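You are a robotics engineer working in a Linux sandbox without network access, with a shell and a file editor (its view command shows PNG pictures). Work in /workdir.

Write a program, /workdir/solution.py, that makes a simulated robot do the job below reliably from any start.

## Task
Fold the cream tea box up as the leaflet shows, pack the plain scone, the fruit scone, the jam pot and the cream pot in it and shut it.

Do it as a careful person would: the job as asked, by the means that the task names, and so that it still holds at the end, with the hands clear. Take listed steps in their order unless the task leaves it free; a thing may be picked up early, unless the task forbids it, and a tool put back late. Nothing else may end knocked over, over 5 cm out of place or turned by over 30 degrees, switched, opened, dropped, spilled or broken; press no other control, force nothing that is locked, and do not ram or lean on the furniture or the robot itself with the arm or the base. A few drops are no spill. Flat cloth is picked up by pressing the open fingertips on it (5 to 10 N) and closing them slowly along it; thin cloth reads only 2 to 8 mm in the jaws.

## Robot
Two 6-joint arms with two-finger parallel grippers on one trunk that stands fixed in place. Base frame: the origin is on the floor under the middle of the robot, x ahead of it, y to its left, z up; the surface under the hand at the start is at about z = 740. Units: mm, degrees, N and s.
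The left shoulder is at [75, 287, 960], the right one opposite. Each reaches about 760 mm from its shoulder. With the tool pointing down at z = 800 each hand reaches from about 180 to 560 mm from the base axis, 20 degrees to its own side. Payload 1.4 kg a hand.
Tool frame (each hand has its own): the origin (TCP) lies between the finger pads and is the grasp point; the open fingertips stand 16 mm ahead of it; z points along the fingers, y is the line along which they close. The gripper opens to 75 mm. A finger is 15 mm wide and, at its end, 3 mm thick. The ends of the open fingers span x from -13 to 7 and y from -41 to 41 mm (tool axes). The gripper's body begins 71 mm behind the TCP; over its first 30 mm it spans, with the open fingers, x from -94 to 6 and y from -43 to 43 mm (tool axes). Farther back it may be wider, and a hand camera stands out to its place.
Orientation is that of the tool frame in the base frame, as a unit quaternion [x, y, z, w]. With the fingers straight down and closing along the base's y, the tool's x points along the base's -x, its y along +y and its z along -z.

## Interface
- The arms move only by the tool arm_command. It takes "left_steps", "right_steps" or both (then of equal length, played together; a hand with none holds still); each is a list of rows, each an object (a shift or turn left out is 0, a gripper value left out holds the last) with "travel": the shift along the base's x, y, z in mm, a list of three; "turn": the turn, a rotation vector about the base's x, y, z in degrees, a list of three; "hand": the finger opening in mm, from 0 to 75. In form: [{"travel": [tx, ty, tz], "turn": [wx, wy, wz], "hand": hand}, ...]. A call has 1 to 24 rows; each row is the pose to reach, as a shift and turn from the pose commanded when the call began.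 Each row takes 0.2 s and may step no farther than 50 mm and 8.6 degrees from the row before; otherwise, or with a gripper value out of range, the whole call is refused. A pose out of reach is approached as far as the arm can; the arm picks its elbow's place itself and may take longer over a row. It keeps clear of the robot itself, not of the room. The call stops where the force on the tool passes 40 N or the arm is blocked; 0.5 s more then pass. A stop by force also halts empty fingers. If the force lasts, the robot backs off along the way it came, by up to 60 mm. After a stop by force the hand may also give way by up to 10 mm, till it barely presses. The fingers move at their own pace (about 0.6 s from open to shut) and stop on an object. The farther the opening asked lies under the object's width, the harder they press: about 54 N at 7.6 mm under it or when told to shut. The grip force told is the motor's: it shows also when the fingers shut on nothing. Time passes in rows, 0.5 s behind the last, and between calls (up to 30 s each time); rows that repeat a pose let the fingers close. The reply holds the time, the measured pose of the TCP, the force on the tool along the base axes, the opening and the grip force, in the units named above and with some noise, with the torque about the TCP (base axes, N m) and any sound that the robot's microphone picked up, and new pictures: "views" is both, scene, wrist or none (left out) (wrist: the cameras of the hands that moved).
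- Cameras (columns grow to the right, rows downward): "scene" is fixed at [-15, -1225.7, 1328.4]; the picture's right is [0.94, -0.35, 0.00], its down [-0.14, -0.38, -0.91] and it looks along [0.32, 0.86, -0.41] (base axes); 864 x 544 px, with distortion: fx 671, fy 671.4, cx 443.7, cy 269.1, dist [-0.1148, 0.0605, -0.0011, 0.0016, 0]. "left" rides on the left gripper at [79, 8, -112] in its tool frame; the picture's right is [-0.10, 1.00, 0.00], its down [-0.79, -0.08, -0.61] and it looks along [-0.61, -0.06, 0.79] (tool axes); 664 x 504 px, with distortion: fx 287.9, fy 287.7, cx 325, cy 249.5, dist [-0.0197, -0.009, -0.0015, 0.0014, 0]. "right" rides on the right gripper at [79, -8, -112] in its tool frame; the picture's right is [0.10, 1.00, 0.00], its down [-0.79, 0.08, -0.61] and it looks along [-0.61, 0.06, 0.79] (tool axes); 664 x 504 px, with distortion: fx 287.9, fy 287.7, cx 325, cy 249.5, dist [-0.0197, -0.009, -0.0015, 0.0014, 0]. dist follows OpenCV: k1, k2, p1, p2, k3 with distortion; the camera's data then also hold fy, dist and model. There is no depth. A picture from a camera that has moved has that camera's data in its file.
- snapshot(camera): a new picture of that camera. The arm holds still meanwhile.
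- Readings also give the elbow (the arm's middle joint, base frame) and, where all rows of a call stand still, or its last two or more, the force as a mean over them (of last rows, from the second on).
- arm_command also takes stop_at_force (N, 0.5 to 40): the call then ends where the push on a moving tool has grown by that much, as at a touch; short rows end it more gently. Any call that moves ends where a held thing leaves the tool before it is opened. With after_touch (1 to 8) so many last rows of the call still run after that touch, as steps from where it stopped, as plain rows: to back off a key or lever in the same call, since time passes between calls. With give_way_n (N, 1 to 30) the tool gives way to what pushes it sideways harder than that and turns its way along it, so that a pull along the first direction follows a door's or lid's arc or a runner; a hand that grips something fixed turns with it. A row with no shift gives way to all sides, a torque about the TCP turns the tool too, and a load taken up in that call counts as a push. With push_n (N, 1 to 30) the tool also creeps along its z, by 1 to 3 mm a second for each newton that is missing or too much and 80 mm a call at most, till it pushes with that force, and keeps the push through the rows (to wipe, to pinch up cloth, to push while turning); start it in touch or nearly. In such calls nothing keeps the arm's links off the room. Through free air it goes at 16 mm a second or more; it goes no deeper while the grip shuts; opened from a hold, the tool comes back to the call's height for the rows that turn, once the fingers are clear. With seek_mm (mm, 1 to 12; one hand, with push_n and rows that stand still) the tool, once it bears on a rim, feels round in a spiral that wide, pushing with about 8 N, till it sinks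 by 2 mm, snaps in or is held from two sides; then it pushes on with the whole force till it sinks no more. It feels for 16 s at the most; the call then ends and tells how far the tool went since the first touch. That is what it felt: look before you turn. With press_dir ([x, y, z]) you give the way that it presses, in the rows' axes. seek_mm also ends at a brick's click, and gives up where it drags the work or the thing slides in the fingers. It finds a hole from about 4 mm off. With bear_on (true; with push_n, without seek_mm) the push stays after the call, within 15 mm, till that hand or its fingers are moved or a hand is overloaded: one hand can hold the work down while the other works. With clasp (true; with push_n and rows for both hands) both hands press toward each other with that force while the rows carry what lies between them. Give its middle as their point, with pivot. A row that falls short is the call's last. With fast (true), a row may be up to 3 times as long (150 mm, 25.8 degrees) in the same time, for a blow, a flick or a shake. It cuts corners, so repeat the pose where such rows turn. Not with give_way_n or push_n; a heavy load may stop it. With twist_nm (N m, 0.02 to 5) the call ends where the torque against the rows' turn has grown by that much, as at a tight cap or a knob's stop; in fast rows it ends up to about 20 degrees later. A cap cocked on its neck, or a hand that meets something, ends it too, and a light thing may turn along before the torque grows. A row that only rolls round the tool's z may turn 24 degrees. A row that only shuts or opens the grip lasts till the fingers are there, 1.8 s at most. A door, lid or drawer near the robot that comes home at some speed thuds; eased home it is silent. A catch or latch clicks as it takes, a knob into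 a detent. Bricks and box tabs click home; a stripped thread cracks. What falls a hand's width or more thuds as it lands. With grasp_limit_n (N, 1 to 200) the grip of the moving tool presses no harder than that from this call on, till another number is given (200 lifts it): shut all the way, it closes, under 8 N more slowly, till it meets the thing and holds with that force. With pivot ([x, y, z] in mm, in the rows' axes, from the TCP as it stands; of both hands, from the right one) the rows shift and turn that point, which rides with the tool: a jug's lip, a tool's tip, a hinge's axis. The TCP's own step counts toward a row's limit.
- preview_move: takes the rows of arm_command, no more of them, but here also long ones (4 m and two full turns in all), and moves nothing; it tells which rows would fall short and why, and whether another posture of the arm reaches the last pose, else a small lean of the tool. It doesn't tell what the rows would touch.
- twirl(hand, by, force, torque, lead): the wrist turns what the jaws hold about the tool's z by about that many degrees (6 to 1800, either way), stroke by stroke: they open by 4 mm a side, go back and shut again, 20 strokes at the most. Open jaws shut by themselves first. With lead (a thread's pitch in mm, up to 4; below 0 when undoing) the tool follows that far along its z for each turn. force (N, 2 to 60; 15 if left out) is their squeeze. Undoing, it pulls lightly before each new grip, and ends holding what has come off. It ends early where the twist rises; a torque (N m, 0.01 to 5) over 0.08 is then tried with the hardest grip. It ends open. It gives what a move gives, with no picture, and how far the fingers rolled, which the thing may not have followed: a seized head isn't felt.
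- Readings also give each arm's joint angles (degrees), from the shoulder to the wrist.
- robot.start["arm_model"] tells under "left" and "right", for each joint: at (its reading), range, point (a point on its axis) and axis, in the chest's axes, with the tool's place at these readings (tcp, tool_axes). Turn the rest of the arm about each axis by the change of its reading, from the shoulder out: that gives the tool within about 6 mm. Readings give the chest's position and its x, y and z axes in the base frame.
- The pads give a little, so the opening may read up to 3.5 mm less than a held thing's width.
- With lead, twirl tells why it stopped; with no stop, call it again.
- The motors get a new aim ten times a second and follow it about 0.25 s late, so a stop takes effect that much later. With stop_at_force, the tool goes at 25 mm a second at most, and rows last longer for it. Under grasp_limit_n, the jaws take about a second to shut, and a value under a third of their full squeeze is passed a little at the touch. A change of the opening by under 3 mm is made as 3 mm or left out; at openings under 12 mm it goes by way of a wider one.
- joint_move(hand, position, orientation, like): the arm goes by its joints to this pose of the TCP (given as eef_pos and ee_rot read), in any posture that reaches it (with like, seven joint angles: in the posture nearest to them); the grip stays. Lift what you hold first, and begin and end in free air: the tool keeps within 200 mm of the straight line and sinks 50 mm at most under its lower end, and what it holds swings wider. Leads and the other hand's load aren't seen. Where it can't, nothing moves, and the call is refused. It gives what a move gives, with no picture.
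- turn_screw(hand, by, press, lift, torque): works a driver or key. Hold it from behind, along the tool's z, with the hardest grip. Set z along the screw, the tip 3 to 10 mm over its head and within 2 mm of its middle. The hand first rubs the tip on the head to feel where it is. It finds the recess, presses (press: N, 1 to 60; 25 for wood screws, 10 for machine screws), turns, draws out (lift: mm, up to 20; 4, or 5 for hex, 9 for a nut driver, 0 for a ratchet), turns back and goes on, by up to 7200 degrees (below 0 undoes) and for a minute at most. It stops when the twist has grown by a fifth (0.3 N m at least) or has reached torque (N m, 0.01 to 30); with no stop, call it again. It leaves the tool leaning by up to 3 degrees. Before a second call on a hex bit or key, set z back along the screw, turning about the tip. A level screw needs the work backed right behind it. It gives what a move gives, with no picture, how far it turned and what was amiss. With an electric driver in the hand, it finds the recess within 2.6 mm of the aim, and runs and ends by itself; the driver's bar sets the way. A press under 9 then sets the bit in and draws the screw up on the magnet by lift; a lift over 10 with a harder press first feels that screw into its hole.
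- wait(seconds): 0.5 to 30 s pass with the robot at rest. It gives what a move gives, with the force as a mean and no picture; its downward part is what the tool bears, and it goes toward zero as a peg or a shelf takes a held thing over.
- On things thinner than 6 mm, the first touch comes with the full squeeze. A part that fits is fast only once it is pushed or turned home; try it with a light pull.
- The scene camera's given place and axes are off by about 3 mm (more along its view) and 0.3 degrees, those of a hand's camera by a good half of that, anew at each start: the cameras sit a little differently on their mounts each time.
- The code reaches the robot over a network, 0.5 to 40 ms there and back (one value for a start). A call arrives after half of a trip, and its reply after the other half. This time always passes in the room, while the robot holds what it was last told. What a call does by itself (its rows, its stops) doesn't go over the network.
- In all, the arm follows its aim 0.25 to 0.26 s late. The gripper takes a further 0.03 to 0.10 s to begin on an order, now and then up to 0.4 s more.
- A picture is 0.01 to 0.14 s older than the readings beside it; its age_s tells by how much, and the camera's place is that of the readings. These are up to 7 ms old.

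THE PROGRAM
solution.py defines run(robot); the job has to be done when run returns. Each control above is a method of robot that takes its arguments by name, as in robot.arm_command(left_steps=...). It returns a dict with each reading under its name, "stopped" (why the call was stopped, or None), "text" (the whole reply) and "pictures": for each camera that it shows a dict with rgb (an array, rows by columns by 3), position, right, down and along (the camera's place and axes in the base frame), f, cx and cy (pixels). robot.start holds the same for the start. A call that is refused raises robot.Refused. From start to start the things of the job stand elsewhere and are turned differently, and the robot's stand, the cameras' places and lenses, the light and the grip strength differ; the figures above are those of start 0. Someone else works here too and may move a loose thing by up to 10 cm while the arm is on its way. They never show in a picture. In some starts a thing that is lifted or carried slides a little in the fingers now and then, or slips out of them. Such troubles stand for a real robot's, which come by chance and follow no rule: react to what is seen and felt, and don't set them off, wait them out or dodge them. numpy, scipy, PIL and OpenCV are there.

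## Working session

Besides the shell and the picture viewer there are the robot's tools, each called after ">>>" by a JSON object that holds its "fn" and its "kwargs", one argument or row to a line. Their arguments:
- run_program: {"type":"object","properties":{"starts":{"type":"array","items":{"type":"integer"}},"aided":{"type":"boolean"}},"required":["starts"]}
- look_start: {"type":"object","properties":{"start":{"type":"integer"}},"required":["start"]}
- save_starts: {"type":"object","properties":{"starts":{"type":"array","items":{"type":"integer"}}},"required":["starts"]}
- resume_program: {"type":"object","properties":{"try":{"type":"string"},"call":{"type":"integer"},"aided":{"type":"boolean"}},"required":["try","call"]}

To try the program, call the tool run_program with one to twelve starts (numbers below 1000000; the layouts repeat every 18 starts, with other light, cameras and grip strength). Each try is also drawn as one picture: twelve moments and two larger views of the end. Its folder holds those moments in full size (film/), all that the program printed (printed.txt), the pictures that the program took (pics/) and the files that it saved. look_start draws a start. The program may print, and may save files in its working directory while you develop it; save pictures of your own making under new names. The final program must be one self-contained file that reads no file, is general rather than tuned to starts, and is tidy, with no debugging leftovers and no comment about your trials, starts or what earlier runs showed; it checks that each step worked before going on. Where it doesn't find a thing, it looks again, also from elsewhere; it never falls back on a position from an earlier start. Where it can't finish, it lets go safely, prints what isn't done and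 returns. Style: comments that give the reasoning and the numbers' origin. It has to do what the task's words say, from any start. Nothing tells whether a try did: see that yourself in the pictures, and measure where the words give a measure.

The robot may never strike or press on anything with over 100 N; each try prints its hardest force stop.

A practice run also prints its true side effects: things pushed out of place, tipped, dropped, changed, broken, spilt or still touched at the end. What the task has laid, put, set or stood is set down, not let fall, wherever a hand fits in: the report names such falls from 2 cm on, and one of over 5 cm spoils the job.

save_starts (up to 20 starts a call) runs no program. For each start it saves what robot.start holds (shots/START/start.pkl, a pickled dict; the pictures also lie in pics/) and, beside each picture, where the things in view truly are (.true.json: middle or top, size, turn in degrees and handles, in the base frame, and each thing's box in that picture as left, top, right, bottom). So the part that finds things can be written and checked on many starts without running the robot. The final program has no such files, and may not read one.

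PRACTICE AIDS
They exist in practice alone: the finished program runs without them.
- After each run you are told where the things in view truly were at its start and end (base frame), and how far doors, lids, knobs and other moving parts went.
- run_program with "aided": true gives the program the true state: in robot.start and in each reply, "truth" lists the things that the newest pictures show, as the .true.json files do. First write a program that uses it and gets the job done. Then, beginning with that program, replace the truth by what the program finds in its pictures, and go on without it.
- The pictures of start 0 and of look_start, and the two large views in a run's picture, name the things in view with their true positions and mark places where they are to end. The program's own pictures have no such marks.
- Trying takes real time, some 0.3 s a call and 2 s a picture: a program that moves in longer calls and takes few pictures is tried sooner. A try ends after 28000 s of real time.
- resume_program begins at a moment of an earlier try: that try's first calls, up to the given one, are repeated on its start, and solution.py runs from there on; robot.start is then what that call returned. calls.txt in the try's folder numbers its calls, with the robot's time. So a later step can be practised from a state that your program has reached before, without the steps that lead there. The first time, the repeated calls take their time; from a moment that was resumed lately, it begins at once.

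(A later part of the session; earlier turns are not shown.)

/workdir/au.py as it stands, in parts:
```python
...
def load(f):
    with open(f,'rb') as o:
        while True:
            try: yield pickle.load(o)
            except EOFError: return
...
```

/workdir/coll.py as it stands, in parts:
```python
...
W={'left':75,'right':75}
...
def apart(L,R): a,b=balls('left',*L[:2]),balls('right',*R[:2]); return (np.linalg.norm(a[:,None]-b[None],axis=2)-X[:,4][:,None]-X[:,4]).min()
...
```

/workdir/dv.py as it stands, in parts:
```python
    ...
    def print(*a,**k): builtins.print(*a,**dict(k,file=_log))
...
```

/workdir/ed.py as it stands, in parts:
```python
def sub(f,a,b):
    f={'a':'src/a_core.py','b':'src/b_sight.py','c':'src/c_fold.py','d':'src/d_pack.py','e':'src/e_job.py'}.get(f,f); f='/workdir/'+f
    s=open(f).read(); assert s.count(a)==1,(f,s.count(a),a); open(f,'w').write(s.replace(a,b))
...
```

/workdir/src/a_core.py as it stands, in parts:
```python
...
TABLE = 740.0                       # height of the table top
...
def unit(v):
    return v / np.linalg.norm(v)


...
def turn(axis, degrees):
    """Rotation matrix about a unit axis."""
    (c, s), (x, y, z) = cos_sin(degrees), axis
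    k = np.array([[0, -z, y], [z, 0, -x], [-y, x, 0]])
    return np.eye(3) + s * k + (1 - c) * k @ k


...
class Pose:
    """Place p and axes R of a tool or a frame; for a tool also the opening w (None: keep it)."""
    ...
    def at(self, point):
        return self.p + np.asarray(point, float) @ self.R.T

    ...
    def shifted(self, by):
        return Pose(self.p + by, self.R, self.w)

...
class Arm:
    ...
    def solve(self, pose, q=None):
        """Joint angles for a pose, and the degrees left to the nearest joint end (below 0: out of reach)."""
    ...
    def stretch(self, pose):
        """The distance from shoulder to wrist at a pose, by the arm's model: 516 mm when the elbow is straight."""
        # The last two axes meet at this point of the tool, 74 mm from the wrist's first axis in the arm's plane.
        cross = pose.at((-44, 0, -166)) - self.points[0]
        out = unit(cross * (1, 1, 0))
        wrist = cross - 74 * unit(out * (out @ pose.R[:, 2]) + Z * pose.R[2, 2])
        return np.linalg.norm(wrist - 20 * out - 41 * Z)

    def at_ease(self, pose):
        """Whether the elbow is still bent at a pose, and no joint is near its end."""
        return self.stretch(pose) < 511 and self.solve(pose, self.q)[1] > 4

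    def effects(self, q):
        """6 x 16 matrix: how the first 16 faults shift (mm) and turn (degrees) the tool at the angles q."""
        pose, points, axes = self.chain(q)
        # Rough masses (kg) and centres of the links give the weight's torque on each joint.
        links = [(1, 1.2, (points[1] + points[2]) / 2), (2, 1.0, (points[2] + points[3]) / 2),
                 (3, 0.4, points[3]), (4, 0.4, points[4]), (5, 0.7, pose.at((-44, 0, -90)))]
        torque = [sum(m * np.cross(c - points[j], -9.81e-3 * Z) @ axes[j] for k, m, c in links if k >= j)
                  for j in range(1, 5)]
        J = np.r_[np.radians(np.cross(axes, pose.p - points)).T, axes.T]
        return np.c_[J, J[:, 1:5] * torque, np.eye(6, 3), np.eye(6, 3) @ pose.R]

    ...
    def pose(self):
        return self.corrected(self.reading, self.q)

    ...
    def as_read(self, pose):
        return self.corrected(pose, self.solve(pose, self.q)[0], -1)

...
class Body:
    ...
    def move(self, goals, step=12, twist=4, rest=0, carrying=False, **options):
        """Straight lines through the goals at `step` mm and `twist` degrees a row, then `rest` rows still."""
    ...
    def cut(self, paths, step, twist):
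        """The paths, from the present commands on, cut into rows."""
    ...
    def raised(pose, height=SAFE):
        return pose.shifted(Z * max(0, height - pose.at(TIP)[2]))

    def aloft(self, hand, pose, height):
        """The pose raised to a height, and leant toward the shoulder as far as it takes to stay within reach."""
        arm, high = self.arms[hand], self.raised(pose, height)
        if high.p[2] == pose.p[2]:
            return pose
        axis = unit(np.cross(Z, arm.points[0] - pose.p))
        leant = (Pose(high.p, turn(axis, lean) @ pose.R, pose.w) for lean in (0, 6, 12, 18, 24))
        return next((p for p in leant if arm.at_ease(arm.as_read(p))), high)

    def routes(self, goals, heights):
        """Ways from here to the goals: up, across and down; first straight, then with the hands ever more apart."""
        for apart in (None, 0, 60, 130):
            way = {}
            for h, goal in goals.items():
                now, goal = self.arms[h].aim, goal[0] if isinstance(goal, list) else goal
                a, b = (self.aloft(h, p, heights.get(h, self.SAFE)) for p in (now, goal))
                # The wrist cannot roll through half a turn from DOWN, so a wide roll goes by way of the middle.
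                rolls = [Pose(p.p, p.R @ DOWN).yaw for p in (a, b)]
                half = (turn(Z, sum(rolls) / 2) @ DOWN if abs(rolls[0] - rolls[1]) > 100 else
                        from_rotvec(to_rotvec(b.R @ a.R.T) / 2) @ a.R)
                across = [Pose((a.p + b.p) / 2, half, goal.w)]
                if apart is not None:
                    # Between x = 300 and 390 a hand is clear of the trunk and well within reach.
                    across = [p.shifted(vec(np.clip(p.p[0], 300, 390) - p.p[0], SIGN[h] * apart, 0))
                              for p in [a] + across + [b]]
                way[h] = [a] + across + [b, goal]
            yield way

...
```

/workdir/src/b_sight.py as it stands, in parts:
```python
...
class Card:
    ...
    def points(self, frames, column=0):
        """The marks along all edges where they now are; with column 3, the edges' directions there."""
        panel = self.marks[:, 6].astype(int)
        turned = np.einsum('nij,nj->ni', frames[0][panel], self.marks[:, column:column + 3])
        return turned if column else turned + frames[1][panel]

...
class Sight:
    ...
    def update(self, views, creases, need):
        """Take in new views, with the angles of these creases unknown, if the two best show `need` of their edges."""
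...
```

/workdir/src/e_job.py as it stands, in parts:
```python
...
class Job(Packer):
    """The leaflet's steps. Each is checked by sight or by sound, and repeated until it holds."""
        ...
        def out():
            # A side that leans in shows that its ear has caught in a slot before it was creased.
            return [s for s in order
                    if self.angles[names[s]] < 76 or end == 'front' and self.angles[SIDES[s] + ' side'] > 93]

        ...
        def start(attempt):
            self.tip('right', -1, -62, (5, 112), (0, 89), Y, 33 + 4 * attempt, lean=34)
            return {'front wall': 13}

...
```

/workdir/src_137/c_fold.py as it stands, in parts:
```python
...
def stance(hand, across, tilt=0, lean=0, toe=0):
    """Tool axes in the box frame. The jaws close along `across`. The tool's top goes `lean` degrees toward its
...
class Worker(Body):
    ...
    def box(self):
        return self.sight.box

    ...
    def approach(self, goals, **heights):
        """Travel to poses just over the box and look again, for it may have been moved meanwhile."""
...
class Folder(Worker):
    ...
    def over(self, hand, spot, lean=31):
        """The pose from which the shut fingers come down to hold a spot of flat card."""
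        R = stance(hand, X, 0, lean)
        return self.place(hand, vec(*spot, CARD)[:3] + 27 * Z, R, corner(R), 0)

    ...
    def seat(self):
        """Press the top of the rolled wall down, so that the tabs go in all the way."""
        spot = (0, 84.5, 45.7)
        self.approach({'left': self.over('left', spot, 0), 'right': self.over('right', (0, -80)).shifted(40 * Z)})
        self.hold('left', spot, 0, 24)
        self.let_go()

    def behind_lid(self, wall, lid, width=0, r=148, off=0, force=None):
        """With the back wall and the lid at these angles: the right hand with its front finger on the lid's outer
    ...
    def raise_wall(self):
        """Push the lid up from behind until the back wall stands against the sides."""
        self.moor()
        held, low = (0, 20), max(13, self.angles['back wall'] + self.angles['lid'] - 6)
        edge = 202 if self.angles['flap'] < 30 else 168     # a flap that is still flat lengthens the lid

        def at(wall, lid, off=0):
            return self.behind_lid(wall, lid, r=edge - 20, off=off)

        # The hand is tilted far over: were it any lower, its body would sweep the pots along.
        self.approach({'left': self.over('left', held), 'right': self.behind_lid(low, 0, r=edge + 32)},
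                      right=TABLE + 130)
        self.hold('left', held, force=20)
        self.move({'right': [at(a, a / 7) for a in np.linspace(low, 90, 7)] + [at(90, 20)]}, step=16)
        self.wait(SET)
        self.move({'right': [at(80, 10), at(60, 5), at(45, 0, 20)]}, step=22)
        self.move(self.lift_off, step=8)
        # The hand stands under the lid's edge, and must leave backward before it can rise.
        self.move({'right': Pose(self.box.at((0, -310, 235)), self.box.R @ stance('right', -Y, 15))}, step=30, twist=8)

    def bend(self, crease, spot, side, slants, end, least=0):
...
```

```bash
cd /workdir && python3 - <<'E'
exec(open('/workdir/ed.py').read())
cut('a','    def aloft(self, hand, pose, height):','    def routes(','''    def eased(self, hand, pose):
        """A pose in free air, leant toward the shoulder until the elbow is bent and no joint is near its end."""
        arm = self.arms[hand]
        axis = unit(np.cross(Z, arm.points[0] - pose.p))
        for lean in 0, 6, 12, 18, 24:
            leant = Pose(pose.p, turn(axis, lean) @ pose.R, pose.w)
            read = arm.as_read(leant)
            if arm.stretch(read) < 511 and arm.solve(read, arm.q)[1] > 4:
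                return leant
        return pose

''')
cut('a','    def at_ease(self, pose):','    def effects(','')
sub('a','a, b = (self.aloft(h, p, heights.get(h, self.SAFE)) for p in (now, goal))','a, b = (self.eased(h, self.raised(p, heights.get(h, self.SAFE))) for p in (now, goal))')
sub('c','''        self.approach({'left': self.over('left', held), 'right': self.behind_lid(low, 0, r=edge + 32)},
                      right=TABLE + 130)
''','''        beyond = self.eased('right', self.behind_lid(low, 0, r=edge + 32))
        self.approach({'left': self.over('left', held), 'right': beyond}, right=TABLE + 130)
''')
sub('c','''        self.move({'right': Pose(self.box.at((0, -310, 235)), self.box.R @ stance('right', -Y, 15))}, step=30, twist=8)
''','''        away = Pose(self.box.at((0, -310, 235)), self.box.R @ stance('right', -Y, 15))
        self.move({'right': self.eased('right', away)}, step=30, twist=8)
''')
sub('c',"self.over('right', (0, -80)).shifted(40 * Z)","self.over('right', (0, -100)).shifted(40 * Z)")
E
cat > m2.py <<'E'
import glob,pickle,numpy as np
for f in sorted(glob.glob('src/*.py')): exec(open(f).read())
import coll
st=pickle.load(open('shots/0/start.pkl','rb'))
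class R: start=st
J=Job(R()); a=J.arms['right']; l=J.arms['left']
for x,y,yaw in [(386,42,0),(377,14,0),(377,-15,0),(360,-15,3),(410,-15,3),(375,121,-6),(350,100,0)]:
    J.sight.box=Pose((x,y,740),turn(Z,yaw)); out=[]
    P=[J.eased('right',J.behind_lid(13,0,r=234))]; P+=[J.eased('right',J.raised(P[0],870))]+[J.behind_lid(k,k/7,r=182) for k in (13,26,39,52)]+[J.behind_lid(45,0,r=182,off=20),J.eased('right',Pose(J.box.at((0,-310,235)),J.box.R@stance('right',-Y,15)))]
    coll.W.update(left=0,right=0)
    for yy in (-80,-100):
        L=l.as_read(J.over('left',(0,84.5,45.7),0)); Rr=a.as_read(J.over('right',(0,yy)).shifted(40*Z)); out.append(round(coll.apart((L.p,L.R),(Rr.p,Rr.R))))
    print(x,y,yaw,[round(a.solve(a.as_read(p))[1]) for p in P],out)
E
python3 m2.py; sed -n '/def routes/,/yield way/p' src/a_core.py | head -12
```

```text
386 42 0 [16, 9, 29, 25, 27, 27, 27, 10] [-1, 5]
377 14 0 [11, 4, 23, 19, 22, 24, 22, 10] [0, 6]
377 -15 0 [4, 4, 17, 13, 16, 20, 16, 8] [1, 7]
360 -15 3 [8, 8, 13, 9, 13, 17, 13, 7] [1, 7]
410 -15 3 [8, 10, 5, 3, 7, 12, 7, 10] [1, 8]
375 121 -6 [34, 33, 33, 33, 40, 47, 40, 19] [-5, 2]
350 100 0 [33, 19, 34, 33, 39, 39, 39, 16] [-3, 3]
    def routes(self, goals, heights):
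        """Ways from here to the goals: up, across and down; first straight, then with the hands ever more apart."""
        for apart in (None, 0, 60, 130):
            way = {}
            for h, goal in goals.items():
                now, goal = self.arms[h].aim, goal[0] if isinstance(goal, list) else goal
                a, b = (self.eased(h, self.raised(p, heights.get(h, self.SAFE))) for p in (now, goal))
                # The wrist cannot roll through half a turn from DOWN, so a wide roll goes by way of the middle.
                rolls = [Pose(p.p, p.R @ DOWN).yaw for p in (a, b)]
                half = (turn(Z, sum(rolls) / 2) @ DOWN if abs(rolls[0] - rolls[1]) > 100 else
                        from_rotvec(to_rotvec(b.R @ a.R.T) / 2) @ a.R)
                across = [Pose((a.p + b.p) / 2, half, goal.w)]
```

>>> {"fn": "run_program", "kwargs": {
  "starts": [289,290,291,292,293,294,295,296,297],
  "aided": true
}}

```text
start 289: the program ran to its end; ended at 883 s after 484 calls; force stops 0; side effects: none; picture: runs/142_start289/film.png
truly, at the start (base frame, mm): cream tea box middle [393.0, 63.0, 741.0], turned 176.0 degrees; plain scone middle [462.0, 432.0, 760.0], turned 13.0 degrees; cream tea box inside top [393.0, 61.0, 743.0], turned 176.0 degrees; fruit scone middle [375.0, 412.0, 760.0], turned 53.0 degrees; jam pot middle [516.0, -422.0, 760.0], turned 15.0 degrees; cream pot middle [492.0, -335.0, 759.0], turned 15.0 degrees; cream tea box right lid wing middle [281.0, -149.0, 741.0], turned to 0.0 degrees (shut 90.0, open 0.0); cream tea box right back ear middle [280.0, -39.0, 741.0], turned to 0.0 degrees (shut 90.0, open 0.0); cream tea box lid middle [377.0, -153.0, 741.0], turned to 0.0 degrees (shut 90.0, open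 0.0); cream tea box right front ear middle [296.0, 183.0, 741.0], turned to -0.0 degrees (shut 90.0, open 0.0); cream tea box back wall middle [385.0, -48.0, 741.0], turned to -0.0 degrees (shut 90.0, open 0.0); cream tea box right side middle [288.0, 71.0, 741.0], turned to 0.0 degrees (shut 90.0, open 0.0); cream tea box front wall middle [401.0, 173.0, 741.0], turned to -0.0 degrees (shut 90.0, open 0.0); cream tea box wall top middle [403.0, 198.0, 741.0], turned to 0.0 degrees (shut 90.0, open 0.0); cream tea box inner wall middle [405.0, 223.0, 741.0], turned to 0.0 degrees (shut 90.0, open 0.0); cream tea box lid flap middle [370.0, -253.0, 741.0], turned to 0.0 degrees (shut 90.0, open 0.0)
truly, at the end (base frame, mm): cream tea box inside top [383.0, 38.0, 743.0], turned 176.0 degrees; cream tea box wall top middle [390.0, 125.0, 785.0], turned to 88.4 degrees (shut 90.0, open 0.0); cream tea box right side middle [299.0, 46.0, 763.0], turned to 89.6 degrees (shut 90.0, open 0.0); cream tea box right lid wing middle [303.0, 41.0, 765.0], turned to 90.0 degrees (shut 90.0, open 0.0); cream tea box lid middle [382.0, 32.0, 781.0], turned to 95.0 degrees (shut 90.0, open 0.0); cream tea box right back ear middle [317.0, -42.0, 763.0], turned to 89.3 degrees (shut 90.0, open 0.0); cream tea box inner wall middle [389.0, 121.0, 764.0], turned to 90.6 degrees (shut 90.0, open 0.0); cream tea box front wall middle [390.0, 128.0, 763.0], turned to 89.3 degrees (shut 90.0, open 0.0); cream tea box lid flap middle [389.0, 117.0, 761.0], turned to 84.5 degrees (shut 90.0, open 0.0); cream tea box back wall middle [376.0, -51.0, 763.0], turned to 87.2 degrees (shut 90.0, open 0.0); cream tea box left side middle [467.0, 33.0, 763.0], turned to 89.6 degrees (shut 90.0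, open 0.0); preserves tray middle [504.0, -378.0, 745.0], turned 15.0 degrees; scone tray middle [419.0, 422.0, 745.0], turned 103.0 degrees
truly, parts that move: cream tea box right lid wing turns from 90 (shut) to 0 (open) degrees: 0 at the start, 0 to 151.6 on the way, 90 at the end; cream tea box right back ear turns from 90 (shut) to 0 (open) degrees: 0 at the start, -27.9 to 149.8 on the way, 89.3 at the end; cream tea box lid turns from 90 (shut) to 0 (open) degrees: 0 at the start, -4.9 to 95 on the way, 95 at the end; cream tea box right front ear turns from 90 (shut) to 0 (open) degrees: -0 at the start, -27.9 to 139.6 on the way, 89.5 at the end; cream tea box back wall turns from 90 (shut) to 0 (open) degrees: -0 at the start, -1.7 to 90.7 on the way, 87.2 at the end; cream tea box right side turns from 90 (shut) to 0 (open) degrees: 0 at the start, -0.1 to 146.5 on the way, 89.6 at the end; cream tea box front wall turns from 90 (shut) to 0 (open) degrees: -0 at the start, -0.1 to 90.2 on the way, 89.3 at the end; cream tea box wall top turns from 90 (shut) to 0 (open) degrees: 0 at the start, 0 to 97.5 on the way, 88.4 at the end
done

start 290: the program ran to its end; ended at 1004 s after 561 calls; force stops 0; side effects: none; picture: runs/142_start290/film.png
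truly, at the start (base frame, mm): cream tea box middle [458.0, 111.0, 741.0], turned 142.0 degrees; plain scone middle [541.0, 491.0, 760.0], turned 151.0 degrees; cream tea box inside top [457.0, 109.0, 743.0], turned 142.0 degrees; fruit scone middle [620.0, 447.0, 760.0], turned -169.0 degrees; jam pot middle [561.0, -283.0, 760.0], turned 177.0 degrees; cream pot middle [555.0, -373.0, 759.0], turned 177.0 degrees; cream tea box lid flap middle [263.0, -140.0, 741.0], turned to 0.0 degrees (shut 90.0, open 0.0); preserves tray middle [558.0, -328.0, 745.0], turned 177.0 degrees; cream tea box right front ear middle [443.0, 264.0, 741.0], turned to 0.0 degrees (shut 90.0, open 0.0); cream tea box left lid wing middle [399.0, -121.0, 741.0], turned to 0.0 degrees (shut 90.0, open 0.0); cream tea box right side middle [374.0, 175.0, 741.0], turned to 0.0 degrees (shut 90.0, open 0.0); scone tray middle [580.0, 469.0, 745.0], turned -119.0 degrees; cream tea box lid middle [325.0, -60.0, 741.0], turned to -0.0 degrees (shut 90.0, open 0.0)
truly, at the end (base frame, mm): cream tea box inside top [389.0, 47.0, 743.0], turned 175.0 degrees; cream tea box wall top middle [397.0, 134.0, 785.0], turned to 88.1 degrees (shut 90.0, open 0.0); cream tea box right side middle [306.0, 56.0, 763.0], turned to 89.7 degrees (shut 90.0, open 0.0); cream tea box right lid wing middle [310.0, 51.0, 765.0], turned to 89.9 degrees (shut 90.0, open 0.0); cream tea box lid middle [389.0, 42.0, 781.0], turned to 95.0 degrees (shut 90.0, open 0.0); cream tea box inner wall middle [396.0, 131.0, 764.0], turned to 90.9 degrees (shut 90.0, open 0.0); cream tea box right back ear middle [323.0, -32.0, 763.0], turned to 89.3 degrees (shut 90.0, open 0.0); cream tea box front wall middle [397.0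, 138.0, 763.0], turned to 89.3 degrees (shut 90.0, open 0.0); cream tea box lid flap middle [396.0, 126.0, 761.0], turned to 84.6 degrees (shut 90.0, open 0.0); cream tea box back wall middle [382.0, -41.0, 763.0], turned to 87.2 degrees (shut 90.0, open 0.0); cream tea box left side middle [473.0, 42.0, 763.0], turned to 89.6 degrees (shut 90.0, open 0.0); preserves tray middle [558.0, -328.0, 745.0], turned 177.0 degrees
truly, parts that move: cream tea box lid flap turns from 90 (shut) to 0 (open) degrees: 0 at the start, -2.2 to 121.5 on the way, 84.6 at the end; cream tea box right front ear turns from 90 (shut) to 0 (open) degrees: 0 at the start, -21.9 to 140 on the way, 89.5 at the end; cream tea box left lid wing turns from 90 (shut) to 0 (open) degrees: 0 at the start, 0 to 151.7 on the way, 90.3 at the end; cream tea box right side turns from 90 (shut) to 0 (open) degrees: 0 at the start, -1.9 to 143.8 on the way, 89.7 at the end; cream tea box lid turns from 90 (shut) to 0 (open) degrees: -0 at the start, -1.3 to 95 on the way, 95 at the end; cream tea box right back ear turns from 90 (shut) to 0 (open) degrees: 0 at the start, -21.9 to 149.9 on the way, 89.3 at the end; cream tea box back wall turns from 90 (shut) to 0 (open) degrees: -0 at the start, -1.7 to 90.8 on the way, 87.2 at the end; cream tea box right lid wing turns from 90 (shut) to 0 (open) degrees: 0 at the start, 0 to 151.3 on the way, 89.9 at the end
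done

start 291: the program ran to its end; ended at 945 s after 518 calls; force stops 0; side effects: none; picture: runs/142_start291/film.png
truly, at the start (base frame, mm): cream tea box middle [344.0, 128.0, 741.0], turned 178.0 degrees; plain scone middle [429.0, 401.0, 760.0], turned -161.0 degrees; cream tea box inside top [344.0, 126.0, 743.0], turned 178.0 degrees; fruit scone middle [514.0, 430.0, 760.0], turned -121.0 degrees; jam pot middle [391.0, -420.0, 760.0], turned -23.0 degrees; cream pot middle [426.0, -337.0, 759.0], turned -23.0 degrees; cream tea box right lid wing middle [239.0, -87.0, 741.0], turned to 0.0 degrees (shut 90.0, open 0.0); cream tea box lid middle [335.0, -88.0, 741.0], turned to 0.0 degrees (shut 90.0, open 0.0); cream tea box right side middle [238.0, 133.0, 741.0], turned to 0.0 degrees (shut 90.0, open 0.0); cream tea box right back ear middle [234.0, 22.0, 741.0], turned to 0.0 degrees (shut 90.0, open 0.0); cream tea box back wall middle [339.0, 17.0, 741.0], turned to -0.0 degrees (shut 90.0, open 0.0); cream tea box right front ear middle [243.0, 245.0, 741.0], turned to -0.0 degrees (shut 90.0, open 0.0); cream tea box front wall middle [349.0, 239.0, 741.0], turned to -0.0 degrees (shut 90.0, open 0.0); cream tea box wall top middle [350.0, 264.0, 741.0], turned to 0.0 degrees (shut 90.0, open 0.0); cream tea box lid flap middle [331.0, -189.0, 741.0], turned to 0.0 degrees (shut 90.0, open 0.0); cream tea box inner wall middle [351.0, 288.0, 741.0], turned to 0.0 degrees (shut 90.0, open 0.0)
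truly, at the end (base frame, mm): cream tea box inside top [386.0, 47.0, 743.0], turned 175.0 degrees; cream tea box wall top middle [394.0, 134.0, 785.0], turned to 89.1 degrees (shut 90.0, open 0.0); cream tea box right side middle [303.0, 56.0, 763.0], turned to 89.6 degrees (shut 90.0, open 0.0); cream tea box right lid wing middle [307.0, 51.0, 765.0], turned to 90.1 degrees (shut 90.0, open 0.0); cream tea box lid middle [386.0, 42.0, 781.0], turned to 95.0 degrees (shut 90.0, open 0.0); cream tea box inner wall middle [394.0, 131.0, 763.0], turned to 89.9 degrees (shut 90.0, open 0.0); cream tea box front wall middle [395.0, 138.0, 763.0], turned to 89.3 degrees (shut 90.0, open 0.0); cream tea box lid flap middle [393.0, 126.0, 761.0], turned to 84.6 degrees (shut 90.0, open 0.0); cream tea box right back ear middle [319.0, -31.0, 763.0], turned to 89.3 degrees (shut 90.0, open 0.0); cream tea box back wall middle [378.0, -41.0, 763.0], turned to 87.2 degrees (shut 90.0, open 0.0); cream tea box left side middle [470.0, 41.0, 763.0], turned to 89.6 degrees (shut 90.0, open 0.0); preserves tray middle [408.0, -378.0, 745.0], turned -23.0 degrees; box leaflet middle [664.0, 45.0, 873.0], turned -85.0 degrees; scone tray middle [472.0, 416.0, 745.0], turned -71.0 degrees
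truly, parts that move: cream tea box right lid wing turns from 90 (shut) to 0 (open) degrees: 0 at the start, 0 to 151.3 on the way, 90.1 at the end; cream tea box lid turns from 90 (shut) to 0 (open) degrees: 0 at the start, -1.7 to 95 on the way, 95 at the end; cream tea box right side turns from 90 (shut) to 0 (open) degrees: 0 at the start, 0 to 145.6 on the way, 89.6 at the end; cream tea box right back ear turns from 90 (shut) to 0 (open) degrees: 0 at the start, -26.8 to 148.7 on the way, 89.3 at the end; cream tea box back wall turns from 90 (shut) to 0 (open) degrees: -0 at the start, -0.1 to 90.8 on the way, 87.2 at the end; cream tea box right front ear turns from 90 (shut) to 0 (open) degrees: -0 at the start, -26.8 to 144.2 on the way, 89.5 at the end; cream tea box front wall turns from 90 (shut) to 0 (open) degrees: -0 at the start, -0.1 to 90 on the way, 89.3 at the end; cream tea box wall top turns from 90 (shut) to 0 (open) degrees: 0 at the start, 0 to 97.6 on the way, 89.1 at the end
done

start 292: the program ran to its end; ended at 934 s after 534 calls; force stops 0; side effects: none; picture: runs/142_start292/film.png
truly, at the start (base frame, mm): cream tea box middle [501.0, -10.0, 741.0], turned 169.0 degrees; plain scone middle [432.0, 343.0, 760.0], turned 156.0 degrees; cream tea box inside top [501.0, -12.0, 743.0], turned 169.0 degrees; fruit scone middle [514.0, 307.0, 760.0], turned -164.0 degrees; jam pot middle [502.0, -493.0, 760.0], turned -45.0 degrees; cream pot middle [565.0, -429.0, 759.0], turned -45.0 degrees; cream tea box right front ear middle [419.0, 120.0, 741.0], turned to -0.0 degrees (shut 90.0, open 0.0); cream tea box right side middle [398.0, 9.0, 741.0], turned to 0.0 degrees (shut 90.0, open 0.0); cream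 tea box lid flap middle [442.0, -322.0, 741.0], turned to 0.0 degrees (shut 90.0, open 0.0); cream tea box right back ear middle [377.0, -99.0, 741.0], turned to 0.0 degrees (shut 90.0, open 0.0); preserves tray middle [533.0, -461.0, 745.0], turned -45.0 degrees; cream tea box front wall middle [522.0, 98.0, 741.0], turned to -0.0 degrees (shut 90.0, open 0.0); cream tea box wall top middle [527.0, 123.0, 741.0], turned to 0.0 degrees (shut 90.0, open 0.0); cream tea box right lid wing middle [366.0, -208.0, 741.0], turned to 0.0 degrees (shut 90.0, open 0.0); cream tea box inner wall middle [531.0, 147.0, 741.0], turned to 0.0 degrees (shut 90.0, open 0.0); cream tea box back wall middle [481.0, -119.0, 741.0], turned to -0.0 degrees (shut 90.0, open 0.0)
truly, at the end (base frame, mm): cream tea box inside top [380.0, 46.0, 743.0], turned 175.0 degrees; cream tea box lid middle [380.0, 41.0, 781.0], turned to 95.0 degrees (shut 90.0, open 0.0); cream tea box right lid wing middle [301.0, 50.0, 765.0], turned to 90.1 degrees (shut 90.0, open 0.0); cream tea box right side middle [297.0, 55.0, 763.0], turned to 89.6 degrees (shut 90.0, open 0.0); cream tea box wall top middle [387.0, 134.0, 785.0], turned to 88.1 degrees (shut 90.0, open 0.0); cream tea box inner wall middle [387.0, 130.0, 764.0], turned to 90.9 degrees (shut 90.0, open 0.0); cream tea box lid flap middle [387.0, 125.0, 761.0], turned to 84.5 degrees (shut 90.0, open 0.0); cream tea box front wall middle [388.0, 137.0, 763.0], turned to 89.3 degrees (shut 90.0, open 0.0); cream tea box right back ear middle [314.0, -33.0, 763.0], turned to 89.3 degrees (shut 90.0, open 0.0); cream tea box back wall middle [373.0, -42.0, 763.0], turned to 87.2 degrees (shut 90.0, open 0.0); cream tea box left lid wing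 middle [459.0, 37.0, 765.0], turned to 90.9 degrees (shut 90.0, open 0.0); cream tea box left side middle [464.0, 41.0, 763.0], turned to 89.6 degrees (shut 90.0, open 0.0); scone tray middle [473.0, 325.0, 745.0], turned -114.0 degrees; preserves tray middle [533.0, -461.0, 745.0], turned -45.0 degrees; box leaflet middle [774.0, 7.0, 873.0], turned -103.0 degrees
truly, parts that move: cream tea box right front ear turns from 90 (shut) to 0 (open) degrees: -0 at the start, -28.9 to 139 on the way, 89.5 at the end; cream tea box right side turns from 90 (shut) to 0 (open) degrees: 0 at the start, -1.6 to 146.8 on the way, 89.6 at the end; cream tea box lid flap turns from 90 (shut) to 0 (open) degrees: 0 at the start, -3.6 to 122.5 on the way, 84.5 at the end; cream tea box right back ear turns from 90 (shut) to 0 (open) degrees: 0 at the start, -28.8 to 147.2 on the way, 89.3 at the end; cream tea box front wall turns from 90 (shut) to 0 (open) degrees: -0 at the start, -0 to 90.1 on the way, 89.3 at the end; cream tea box wall top turns from 90 (shut) to 0 (open) degrees: 0 at the start, -0.2 to 97.3 on the way, 88.1 at the end; cream tea box right lid wing turns from 90 (shut) to 0 (open) degrees: 0 at the start, 0 to 151.4 on the way, 90.1 at the end; cream tea box inner wall turns from 90 (shut) to 0 (open) degrees: 0 at the start, 0 to 111.4 on the way, 90.9 at the end
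done

start 293: the program ran to its end; ended at 864 s after 481 calls; force stops 0; side effects: none; picture: runs/142_start293/film.png
truly, at the start (base frame, mm): cream tea box middle [485.0, -126.0, 741.0], turned -176.0 degrees; plain scone middle [474.0, 262.0, 760.0], turned 147.0 degrees; cream tea box inside top [485.0, -128.0, 743.0], turned -176.0 degrees; fruit scone middle [550.0, 213.0, 760.0], turned -173.0 degrees; jam pot middle [330.0, -477.0, 760.0], turned -113.0 degrees; cream pot middle [413.0, -512.0, 759.0], turned -113.0 degrees; cream tea box right back ear middle [387.0, -242.0, 741.0], turned to 0.0 degrees (shut 90.0, open 0.0); cream tea box right side middle [379.0, -133.0, 741.0], turned to 0.0 degrees (shut 90.0, open 0.0); cream tea box right lid wing middle [403.0, -351.0, 741.0], turned to 0.0 degrees (shut 90.0, open 0.0); scone tray middle [512.0, 237.0, 745.0], turned -123.0 degrees; cream tea box back wall middle [492.0, -237.0, 741.0], turned to -0.0 degrees (shut 90.0, open 0.0); cream tea box lid middle [498.0, -342.0, 741.0], turned to 0.0 degrees (shut 90.0, open 0.0); cream tea box right front ear middle [372.0, -20.0, 741.0], turned to -0.0 degrees (shut 90.0, open 0.0); preserves tray middle [372.0, -494.0, 745.0], turned -113.0 degrees; cream tea box front wall middle [478.0, -15.0, 741.0], turned to -0.0 degrees (shut 90.0, open 0.0); cream tea box left back ear middle [597.0, -229.0, 741.0], turned to 0.0 degrees (shut 90.0, open 0.0)
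truly, at the end (base frame, mm): cream tea box inside top [384.0, 49.0, 743.0], turned 174.0 degrees; cream tea box wall top middle [394.0, 137.0, 785.0], turned to 88.7 degrees (shut 90.0, open 0.0); cream tea box right side middle [301.0, 60.0, 763.0], turned to 89.6 degrees (shut 90.0, open 0.0); cream tea box right lid wing middle [305.0, 55.0, 765.0], turned to 90.2 degrees (shut 90.0, open 0.0); cream tea box lid middle [384.0, 44.0, 781.0], turned to 95.0 degrees (shut 90.0, open 0.0); cream tea box right back ear middle [316.0, -28.0, 763.0], turned to 89.3 degrees (shut 90.0, open 0.0); cream tea box inner wall middle [393.0, 133.0, 763.0], turned to 90.4 degrees (shut 90.0, open 0.0); cream tea box front wall middle [394.0, 140.0, 763.0], turned to 89.3 degrees (shut 90.0, open 0.0); cream tea box lid flap middle [393.0, 128.0, 761.0], turned to 84.6 degrees (shut 90.0, open 0.0); cream tea box back wall middle [375.0, -39.0, 763.0], turned to 87.2 degrees (shut 90.0, open 0.0); cream tea box left side middle [468.0, 42.0, 763.0], turned to 89.6 degrees (shut 90.0, open 0.0); scone tray middle [512.0, 237.0, 745.0], turned -123.0 degrees; box leaflet middle [705.0, -105.0, 873.0], turned -86.0 degrees; preserves tray middle [372.0, -494.0, 745.0], turned -113.0 degrees
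truly, parts that move: cream tea box right back ear turns from 90 (shut) to 0 (open) degrees: 0 at the start, -31.3 to 150.1 on the way, 89.3 at the end; cream tea box right side turns from 90 (shut) to 0 (open) degrees: 0 at the start, -0.1 to 147.3 on the way, 89.6 at the end; cream tea box right lid wing turns from 90 (shut) to 0 (open) degrees: 0 at the start, 0 to 151.5 on the way, 90.2 at the end; cream tea box back wall turns from 90 (shut) to 0 (open) degrees: -0 at the start, -1.6 to 90.9 on the way, 87.2 at the end; cream tea box lid turns from 90 (shut) to 0 (open) degrees: 0 at the start, -1.7 to 95 on the way, 95 at the end; cream tea box right front ear turns from 90 (shut) to 0 (open) degrees: -0 at the start, -31.3 to 141.5 on the way, 89.5 at the end; cream tea box front wall turns from 90 (shut) to 0 (open) degrees: -0 at the start, -0.1 to 90.6 on the way, 89.3 at the end; cream tea box left back ear turns from 90 (shut) to 0 (open) degrees: 0 at the start, -31.7 to 159.5 on the way, 89.4 at the end
done

start 294: the program ran to its end; ended at 870 s after 487 calls; force stops 0; side effects: none; picture: runs/142_start294/film.png
truly, at the start (base frame, mm): cream tea box middle [392.0, 103.0, 741.0], turned 157.0 degrees; plain scone middle [342.0, 360.0, 760.0], turned -109.0 degrees; cream tea box inside top [391.0, 101.0, 743.0], turned 157.0 degrees; fruit scone middle [372.0, 445.0, 760.0], turned -69.0 degrees; jam pot middle [427.0, -396.0, 760.0], turned -71.0 degrees; cream pot middle [512.0, -366.0, 759.0], turned -71.0 degrees; cream tea box right side middle [295.0, 145.0, 741.0], turned to 0.0 degrees (shut 90.0, open 0.0); cream tea box right front ear middle [340.0, 248.0, 741.0], turned to -0.0 degrees (shut 90.0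, open 0.0); preserves tray middle [469.0, -381.0, 745.0], turned -71.0 degrees; cream tea box right back ear middle [251.0, 44.0, 741.0], turned to 0.0 degrees (shut 90.0, open 0.0); cream tea box front wall middle [436.0, 204.0, 741.0], turned to -0.0 degrees (shut 90.0, open 0.0); cream tea box wall top middle [446.0, 227.0, 741.0], turned to -0.0 degrees (shut 90.0, open 0.0); cream tea box back wall middle [348.0, 1.0, 741.0], turned to -0.0 degrees (shut 90.0, open 0.0); cream tea box inner wall middle [456.0, 250.0, 741.0], turned to 0.0 degrees (shut 90.0, open 0.0); cream tea box left side middle [489.0, 61.0, 741.0], turned to 0.0 degrees (shut 90.0, open 0.0); cream tea box right lid wing middle [216.0, -60.0, 741.0], turned to 0.0 degrees (shut 90.0, open 0.0)
truly, at the end (base frame, mm): cream tea box inside top [386.0, 46.0, 743.0], turned 174.0 degrees; cream tea box wall top middle [395.0, 134.0, 785.0], turned to 88.8 degrees (shut 90.0, open 0.0); cream tea box right side middle [303.0, 56.0, 763.0], turned to 89.9 degrees (shut 90.0, open 0.0); cream tea box right lid wing middle [307.0, 51.0, 765.0], turned to 90.3 degrees (shut 90.0, open 0.0); cream tea box lid middle [386.0, 41.0, 781.0], turned to 95.0 degrees (shut 90.0, open 0.0); cream tea box inner wall middle [395.0, 130.0, 763.0], turned to 90.3 degrees (shut 90.0, open 0.0); cream tea box right back ear middle [319.0, -32.0, 763.0], turned to 89.3 degrees (shut 90.0, open 0.0); cream tea box front wall middle [395.0, 137.0, 763.0], turned to 89.3 degrees (shut 90.0, open 0.0); cream tea box lid flap middle [394.0, 125.0, 761.0], turned to 84.5 degrees (shut 90.0, open 0.0); cream tea box back wall middle [378.0, -42.0, 763.0], turned to 87.2 degrees (shut 90.0, open 0.0); cream tea box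 left side middle [470.0, 40.0, 763.0], turned to 89.6 degrees (shut 90.0, open 0.0); preserves tray middle [469.0, -381.0, 745.0], turned -71.0 degrees; scone tray middle [357.0, 403.0, 745.0], turned -19.0 degrees; box leaflet middle [724.0, 130.0, 873.0], turned -91.0 degrees
truly, parts that move: cream tea box right side turns from 90 (shut) to 0 (open) degrees: 0 at the start, 0 to 145.2 on the way, 89.9 at the end; cream tea box right front ear turns from 90 (shut) to 0 (open) degrees: -0 at the start, -25.7 to 140.9 on the way, 89.5 at the end; cream tea box right back ear turns from 90 (shut) to 0 (open) degrees: 0 at the start, -25.7 to 147.8 on the way, 89.3 at the end; cream tea box front wall turns from 90 (shut) to 0 (open) degrees: -0 at the start, -0.1 to 90 on the way, 89.3 at the end; cream tea box wall top turns from 90 (shut) to 0 (open) degrees: -0 at the start, -0 to 97.7 on the way, 88.8 at the end; cream tea box back wall turns from 90 (shut) to 0 (open) degrees: -0 at the start, -1.6 to 90.8 on the way, 87.2 at the end; cream tea box inner wall turns from 90 (shut) to 0 (open) degrees: 0 at the start, 0 to 109 on the way, 90.3 at the end; cream tea box left side turns from 90 (shut) to 0 (open) degrees: 0 at the start, 0 to 146.7 on the way, 89.6 at the end
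done

start 295: the program ran to its end; ended at 1152 s after 597 calls; force stops 0; side effects: none; picture: runs/142_start295/film.png
truly, at the start (base frame, mm): cream tea box middle [340.0, 103.0, 741.0], turned 167.0 degrees; plain scone middle [405.0, 417.0, 760.0], turned -111.0 degrees; cream tea box inside top [340.0, 102.0, 743.0], turned 167.0 degrees; fruit scone middle [437.0, 501.0, 760.0], turned -71.0 degrees; jam pot middle [389.0, -357.0, 760.0], turned -66.0 degrees; cream pot middle [472.0, -321.0, 759.0], turned -66.0 degrees; cream tea box lid middle [290.0, -107.0, 741.0], turned to 0.0 degrees (shut 90.0, open 0.0); cream tea box left lid wing middle [383.0, -132.0, 741.0], turned to 0.0 degrees (shut 90.0, open 0.0); cream tea box back wall middle [314.0, -5.0, 741.0], turned to -0.0 degrees (shut 90.0, open 0.0); cream tea box left back ear middle [417.0, -28.0, 741.0], turned to 0.0 degrees (shut 90.0, open 0.0); cream tea box wall top middle [372.0, 235.0, 741.0], turned to 0.0 degrees (shut 90.0, open 0.0); cream tea box front wall middle [366.0, 211.0, 741.0], turned to -0.0 degrees (shut 90.0, open 0.0); cream tea box right front ear middle [264.0, 238.0, 741.0], turned to -0.0 degrees (shut 90.0, open 0.0); cream tea box inner wall middle [378.0, 259.0, 741.0], turned to 0.0 degrees (shut 90.0, open 0.0); cream tea box right lid wing middle [196.0, -88.0, 741.0], turned to 0.0 degrees (shut 90.0, open 0.0); cream tea box lid flap middle [266.0, -205.0, 741.0], turned to 0.0 degrees (shut 90.0, open 0.0)
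truly, at the end (base frame, mm): cream tea box inside top [390.0, 45.0, 743.0], turned 175.0 degrees; cream tea box wall top middle [397.0, 132.0, 785.0], turned to 88.8 degrees (shut 90.0, open 0.0); cream tea box right side middle [306.0, 54.0, 763.0], turned to 89.6 degrees (shut 90.0, open 0.0); cream tea box right lid wing middle [310.0, 48.0, 765.0], turned to 89.8 degrees (shut 90.0, open 0.0); cream tea box lid middle [389.0, 39.0, 781.0], turned to 95.0 degrees (shut 90.0, open 0.0); cream tea box inner wall middle [397.0, 128.0, 763.0], turned to 90.3 degrees (shut 90.0, open 0.0); cream tea box front wall middle [398.0, 135.0, 763.0], turned to 89.3 degrees (shut 90.0, open 0.0); cream tea box lid flap middle [396.0, 124.0, 761.0], turned to 84.6 degrees (shut 90.0, open 0.0); cream tea box right back ear middle [323.0, -34.0, 763.0], turned to 89.4 degrees (shut 90.0, open 0.0); cream tea box back wall middle [382.0, -44.0, 763.0], turned to 87.2 degrees (shut 90.0, open 0.0); cream tea box left side middle [474.0, 39.0, 763.0], turned to 89.6 degrees (shut 90.0, open 0.0); preserves tray middle [430.0, -339.0, 745.0], turned -66.0 degrees; box leaflet middle [620.0, 97.0, 873.0], turned -94.0 degrees; scone tray middle [421.0, 459.0, 745.0], turned -21.0 degrees
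truly, parts that move: cream tea box lid turns from 90 (shut) to 0 (open) degrees: 0 at the start, -1.4 to 95 on the way, 95 at the end; cream tea box left lid wing turns from 90 (shut) to 0 (open) degrees: 0 at the start, 0 to 151.4 on the way, 90.1 at the end; cream tea box back wall turns from 90 (shut) to 0 (open) degrees: -0 at the start, -0.1 to 90.7 on the way, 87.2 at the end; cream tea box left back ear turns from 90 (shut) to 0 (open) degrees: 0 at the start, -28.1 to 158.2 on the way, 89.4 at the end; cream tea box wall top turns from 90 (shut) to 0 (open) degrees: 0 at the start, 0 to 97.5 on the way, 88.8 at the end; cream tea box front wall turns from 90 (shut) to 0 (open) degrees: -0 at the start, -0.2 to 89.9 on the way, 89.3 at the end; cream tea box right front ear turns from 90 (shut) to 0 (open) degrees: -0 at the start, -27.9 to 143.2 on the way, 89.5 at the end; cream tea box inner wall turns from 90 (shut) to 0 (open) degrees: 0 at the start, 0 to 109 on the way, 90.3 at the end
done

start 296: the program ran to its end; ended at 883 s after 507 calls; force stops 0; side effects: none; picture: runs/142_start296/film.png
truly, at the start (base frame, mm): cream tea box middle [409.0, -40.0, 741.0], turned 176.0 degrees; plain scone middle [533.0, 341.0, 760.0], turned 171.0 degrees; cream tea box inside top [409.0, -42.0, 743.0], turned 176.0 degrees; fruit scone middle [622.0, 327.0, 760.0], turned -149.0 degrees; jam pot middle [615.0, -461.0, 760.0], turned 111.0 degrees; cream pot middle [531.0, -493.0, 759.0], turned 111.0 degrees; cream tea box right lid wing middle [299.0, -253.0, 741.0], turned to 0.0 degrees (shut 90.0, open 0.0); cream tea box lid middle [395.0, -256.0, 741.0], turned to -0.0 degrees (shut 90.0, open 0.0); cream tea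 box right back ear middle [297.0, -143.0, 741.0], turned to 0.0 degrees (shut 90.0, open 0.0); cream tea box back wall middle [402.0, -151.0, 741.0], turned to -0.0 degrees (shut 90.0, open 0.0); cream tea box lid flap middle [389.0, -357.0, 741.0], turned to 0.0 degrees (shut 90.0, open 0.0); cream tea box left lid wing middle [491.0, -265.0, 741.0], turned to 0.0 degrees (shut 90.0, open 0.0); cream tea box left back ear middle [507.0, -157.0, 741.0], turned to 0.0 degrees (shut 90.0, open 0.0); cream tea box right side middle [304.0, -34.0, 741.0], turned to -0.0 degrees (shut 90.0, open 0.0); cream tea box left side middle [515.0, -47.0, 741.0], turned to 0.0 degrees (shut 90.0, open 0.0); cream tea box front wall middle [417.0, 70.0, 741.0], turned to -0.0 degrees (shut 90.0, open 0.0)
truly, at the end (base frame, mm): cream tea box inside top [391.0, 37.0, 743.0], turned 176.0 degrees; cream tea box lid middle [391.0, 32.0, 781.0], turned to 95.0 degrees (shut 90.0, open 0.0); cream tea box right lid wing middle [311.0, 39.0, 765.0], turned to 89.9 degrees (shut 90.0, open 0.0); cream tea box right side middle [307.0, 44.0, 763.0], turned to 89.6 degrees (shut 90.0, open 0.0); cream tea box wall top middle [396.0, 125.0, 785.0], turned to 88.3 degrees (shut 90.0, open 0.0); cream tea box inner wall middle [396.0, 121.0, 764.0], turned to 90.8 degrees (shut 90.0, open 0.0); cream tea box lid flap middle [396.0, 116.0, 761.0], turned to 84.5 degrees (shut 90.0, open 0.0); cream tea box front wall middle [396.0, 128.0, 763.0], turned to 89.3 degrees (shut 90.0, open 0.0); cream tea box right back ear middle [326.0, -43.0, 763.0], turned to 89.3 degrees (shut 90.0, open 0.0); cream tea box back wall middle [385.0, -51.0, 763.0], turned to 87.2 degrees (shut 90.0, open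 0.0); cream tea box left lid wing middle [470.0, 29.0, 765.0], turned to 89.9 degrees (shut 90.0, open 0.0); cream tea box left side middle [475.0, 33.0, 763.0], turned to 89.6 degrees (shut 90.0, open 0.0); scone tray middle [578.0, 334.0, 745.0], turned -99.0 degrees; preserves tray middle [573.0, -477.0, 745.0], turned 111.0 degrees; box leaflet middle [764.0, -14.0, 873.0], turned -88.0 degrees
truly, parts that move: cream tea box right lid wing turns from 90 (shut) to 0 (open) degrees: 0 at the start, 0 to 151.4 on the way, 89.9 at the end; cream tea box lid turns from 90 (shut) to 0 (open) degrees: -0 at the start, -1.3 to 95.1 on the way, 95 at the end; cream tea box right back ear turns from 90 (shut) to 0 (open) degrees: 0 at the start, -27.9 to 147.2 on the way, 89.3 at the end; cream tea box back wall turns from 90 (shut) to 0 (open) degrees: -0 at the start, -0 to 90.9 on the way, 87.2 at the end; cream tea box lid flap turns from 90 (shut) to 0 (open) degrees: 0 at the start, -2.8 to 121 on the way, 84.5 at the end; cream tea box left lid wing turns from 90 (shut) to 0 (open) degrees: 0 at the start, 0 to 151.4 on the way, 89.9 at the end; cream tea box left back ear turns from 90 (shut) to 0 (open) degrees: 0 at the start, -27.9 to 160.4 on the way, 89.3 at the end; cream tea box right side turns from 90 (shut) to 0 (open) degrees: -0 at the start, -1.2 to 146.6 on the way, 89.6 at the end
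done

start 297: the program ran to its end; ended at 847 s after 479 calls; force stops 0; side effects: none; picture: runs/142_start297/film.png
truly, at the start (base frame, mm): cream tea box middle [409.0, 116.0, 741.0], turned 175.0 degrees; plain scone middle [465.0, 470.0, 760.0], turned 155.0 degrees; cream tea box inside top [409.0, 114.0, 743.0], turned 175.0 degrees; fruit scone middle [546.0, 432.0, 760.0], turned -165.0 degrees; jam pot middle [369.0, -310.0, 760.0], turned -121.0 degrees; cream pot middle [446.0, -356.0, 759.0], turned -121.0 degrees; cream tea box inner wall middle [423.0, 275.0, 741.0], turned to 0.0 degrees (shut 90.0, open 0.0); cream tea box wall top middle [421.0, 251.0, 741.0], turned to 0.0 degrees (shut 90.0, open 0.0); cream tea box right front ear middle [314.0, 237.0, 741.0], turned to -0.0 degrees (shut 90.0, open 0.0); cream tea box front wall middle [419.0, 226.0, 741.0], turned to -0.0 degrees (shut 90.0, open 0.0); cream tea box right lid wing middle [294.0, -94.0, 741.0], turned to 0.0 degrees (shut 90.0, open 0.0); cream tea box right back ear middle [294.0, 15.0, 741.0], turned to 0.0 degrees (shut 90.0, open 0.0); cream tea box lid middle [390.0, -100.0, 741.0], turned to 0.0 degrees (shut 90.0, open 0.0); cream tea box back wall middle [399.0, 5.0, 741.0], turned to -0.0 degrees (shut 90.0, open 0.0); cream tea box left front ear middle [524.0, 219.0, 741.0], turned to -0.0 degrees (shut 90.0, open 0.0); cream tea box right side middle [304.0, 125.0, 741.0], turned to 0.0 degrees (shut 90.0, open 0.0)
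truly, at the end (base frame, mm): cream tea box inside top [385.0, 41.0, 743.0], turned 177.0 degrees; cream tea box lid middle [385.0, 35.0, 781.0], turned to 95.0 degrees (shut 90.0, open 0.0); cream tea box right lid wing middle [305.0, 42.0, 765.0], turned to 89.5 degrees (shut 90.0, open 0.0); cream tea box right side middle [301.0, 47.0, 763.0], turned to 89.6 degrees (shut 90.0, open 0.0); cream tea box wall top middle [390.0, 128.0, 785.0], turned to 88.6 degrees (shut 90.0, open 0.0); cream tea box inner wall middle [390.0, 124.0, 764.0], turned to 90.5 degrees (shut 90.0, open 0.0); cream tea box lid flap middle [390.0, 120.0, 761.0], turned to 84.5 degrees (shut 90.0, open 0.0); cream tea box front wall middle [390.0, 132.0, 763.0], turned to 89.3 degrees (shut 90.0, open 0.0); cream tea box right back ear middle [320.0, -40.0, 763.0], turned to 89.3 degrees (shut 90.0, open 0.0); cream tea box back wall middle [380.0, -48.0, 763.0], turned to 87.2 degrees (shut 90.0, open 0.0); cream tea box left lid wing middle [464.0, 33.0, 765.0], turned to 89.7 degrees (shut 90.0, open 0.0); cream tea box left side middle [469.0, 37.0, 763.0], turned to 89.6 degrees (shut 90.0, open 0.0); preserves tray middle [407.0, -333.0, 745.0], turned -121.0 degrees; box leaflet middle [721.0, 72.0, 873.0], turned -96.0 degrees; scone tray middle [506.0, 451.0, 745.0], turned -115.0 degrees
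truly, parts that move: cream tea box inner wall turns from 90 (shut) to 0 (open) degrees: 0 at the start, 0 to 108.3 on the way, 90.5 at the end; cream tea box wall top turns from 90 (shut) to 0 (open) degrees: 0 at the start, 0 to 97.1 on the way, 88.6 at the end; cream tea box right front ear turns from 90 (shut) to 0 (open) degrees: -0 at the start, -27.5 to 142 on the way, 89.5 at the end; cream tea box front wall turns from 90 (shut) to 0 (open) degrees: -0 at the start, -0.1 to 89.9 on the way, 89.3 at the end; cream tea box right lid wing turns from 90 (shut) to 0 (open) degrees: 0 at the start, 0 to 150.8 on the way, 89.5 at the end; cream tea box right back ear turns from 90 (shut) to 0 (open) degrees: 0 at the start, -27.5 to 148.7 on the way, 89.3 at the end; cream tea box lid turns from 90 (shut) to 0 (open) degrees: 0 at the start, -2 to 95.1 on the way, 95 at the end; cream tea box back wall turns from 90 (shut) to 0 (open) degrees: -0 at the start, -0 to 90.7 on the way, 87.2 at the end
done
```

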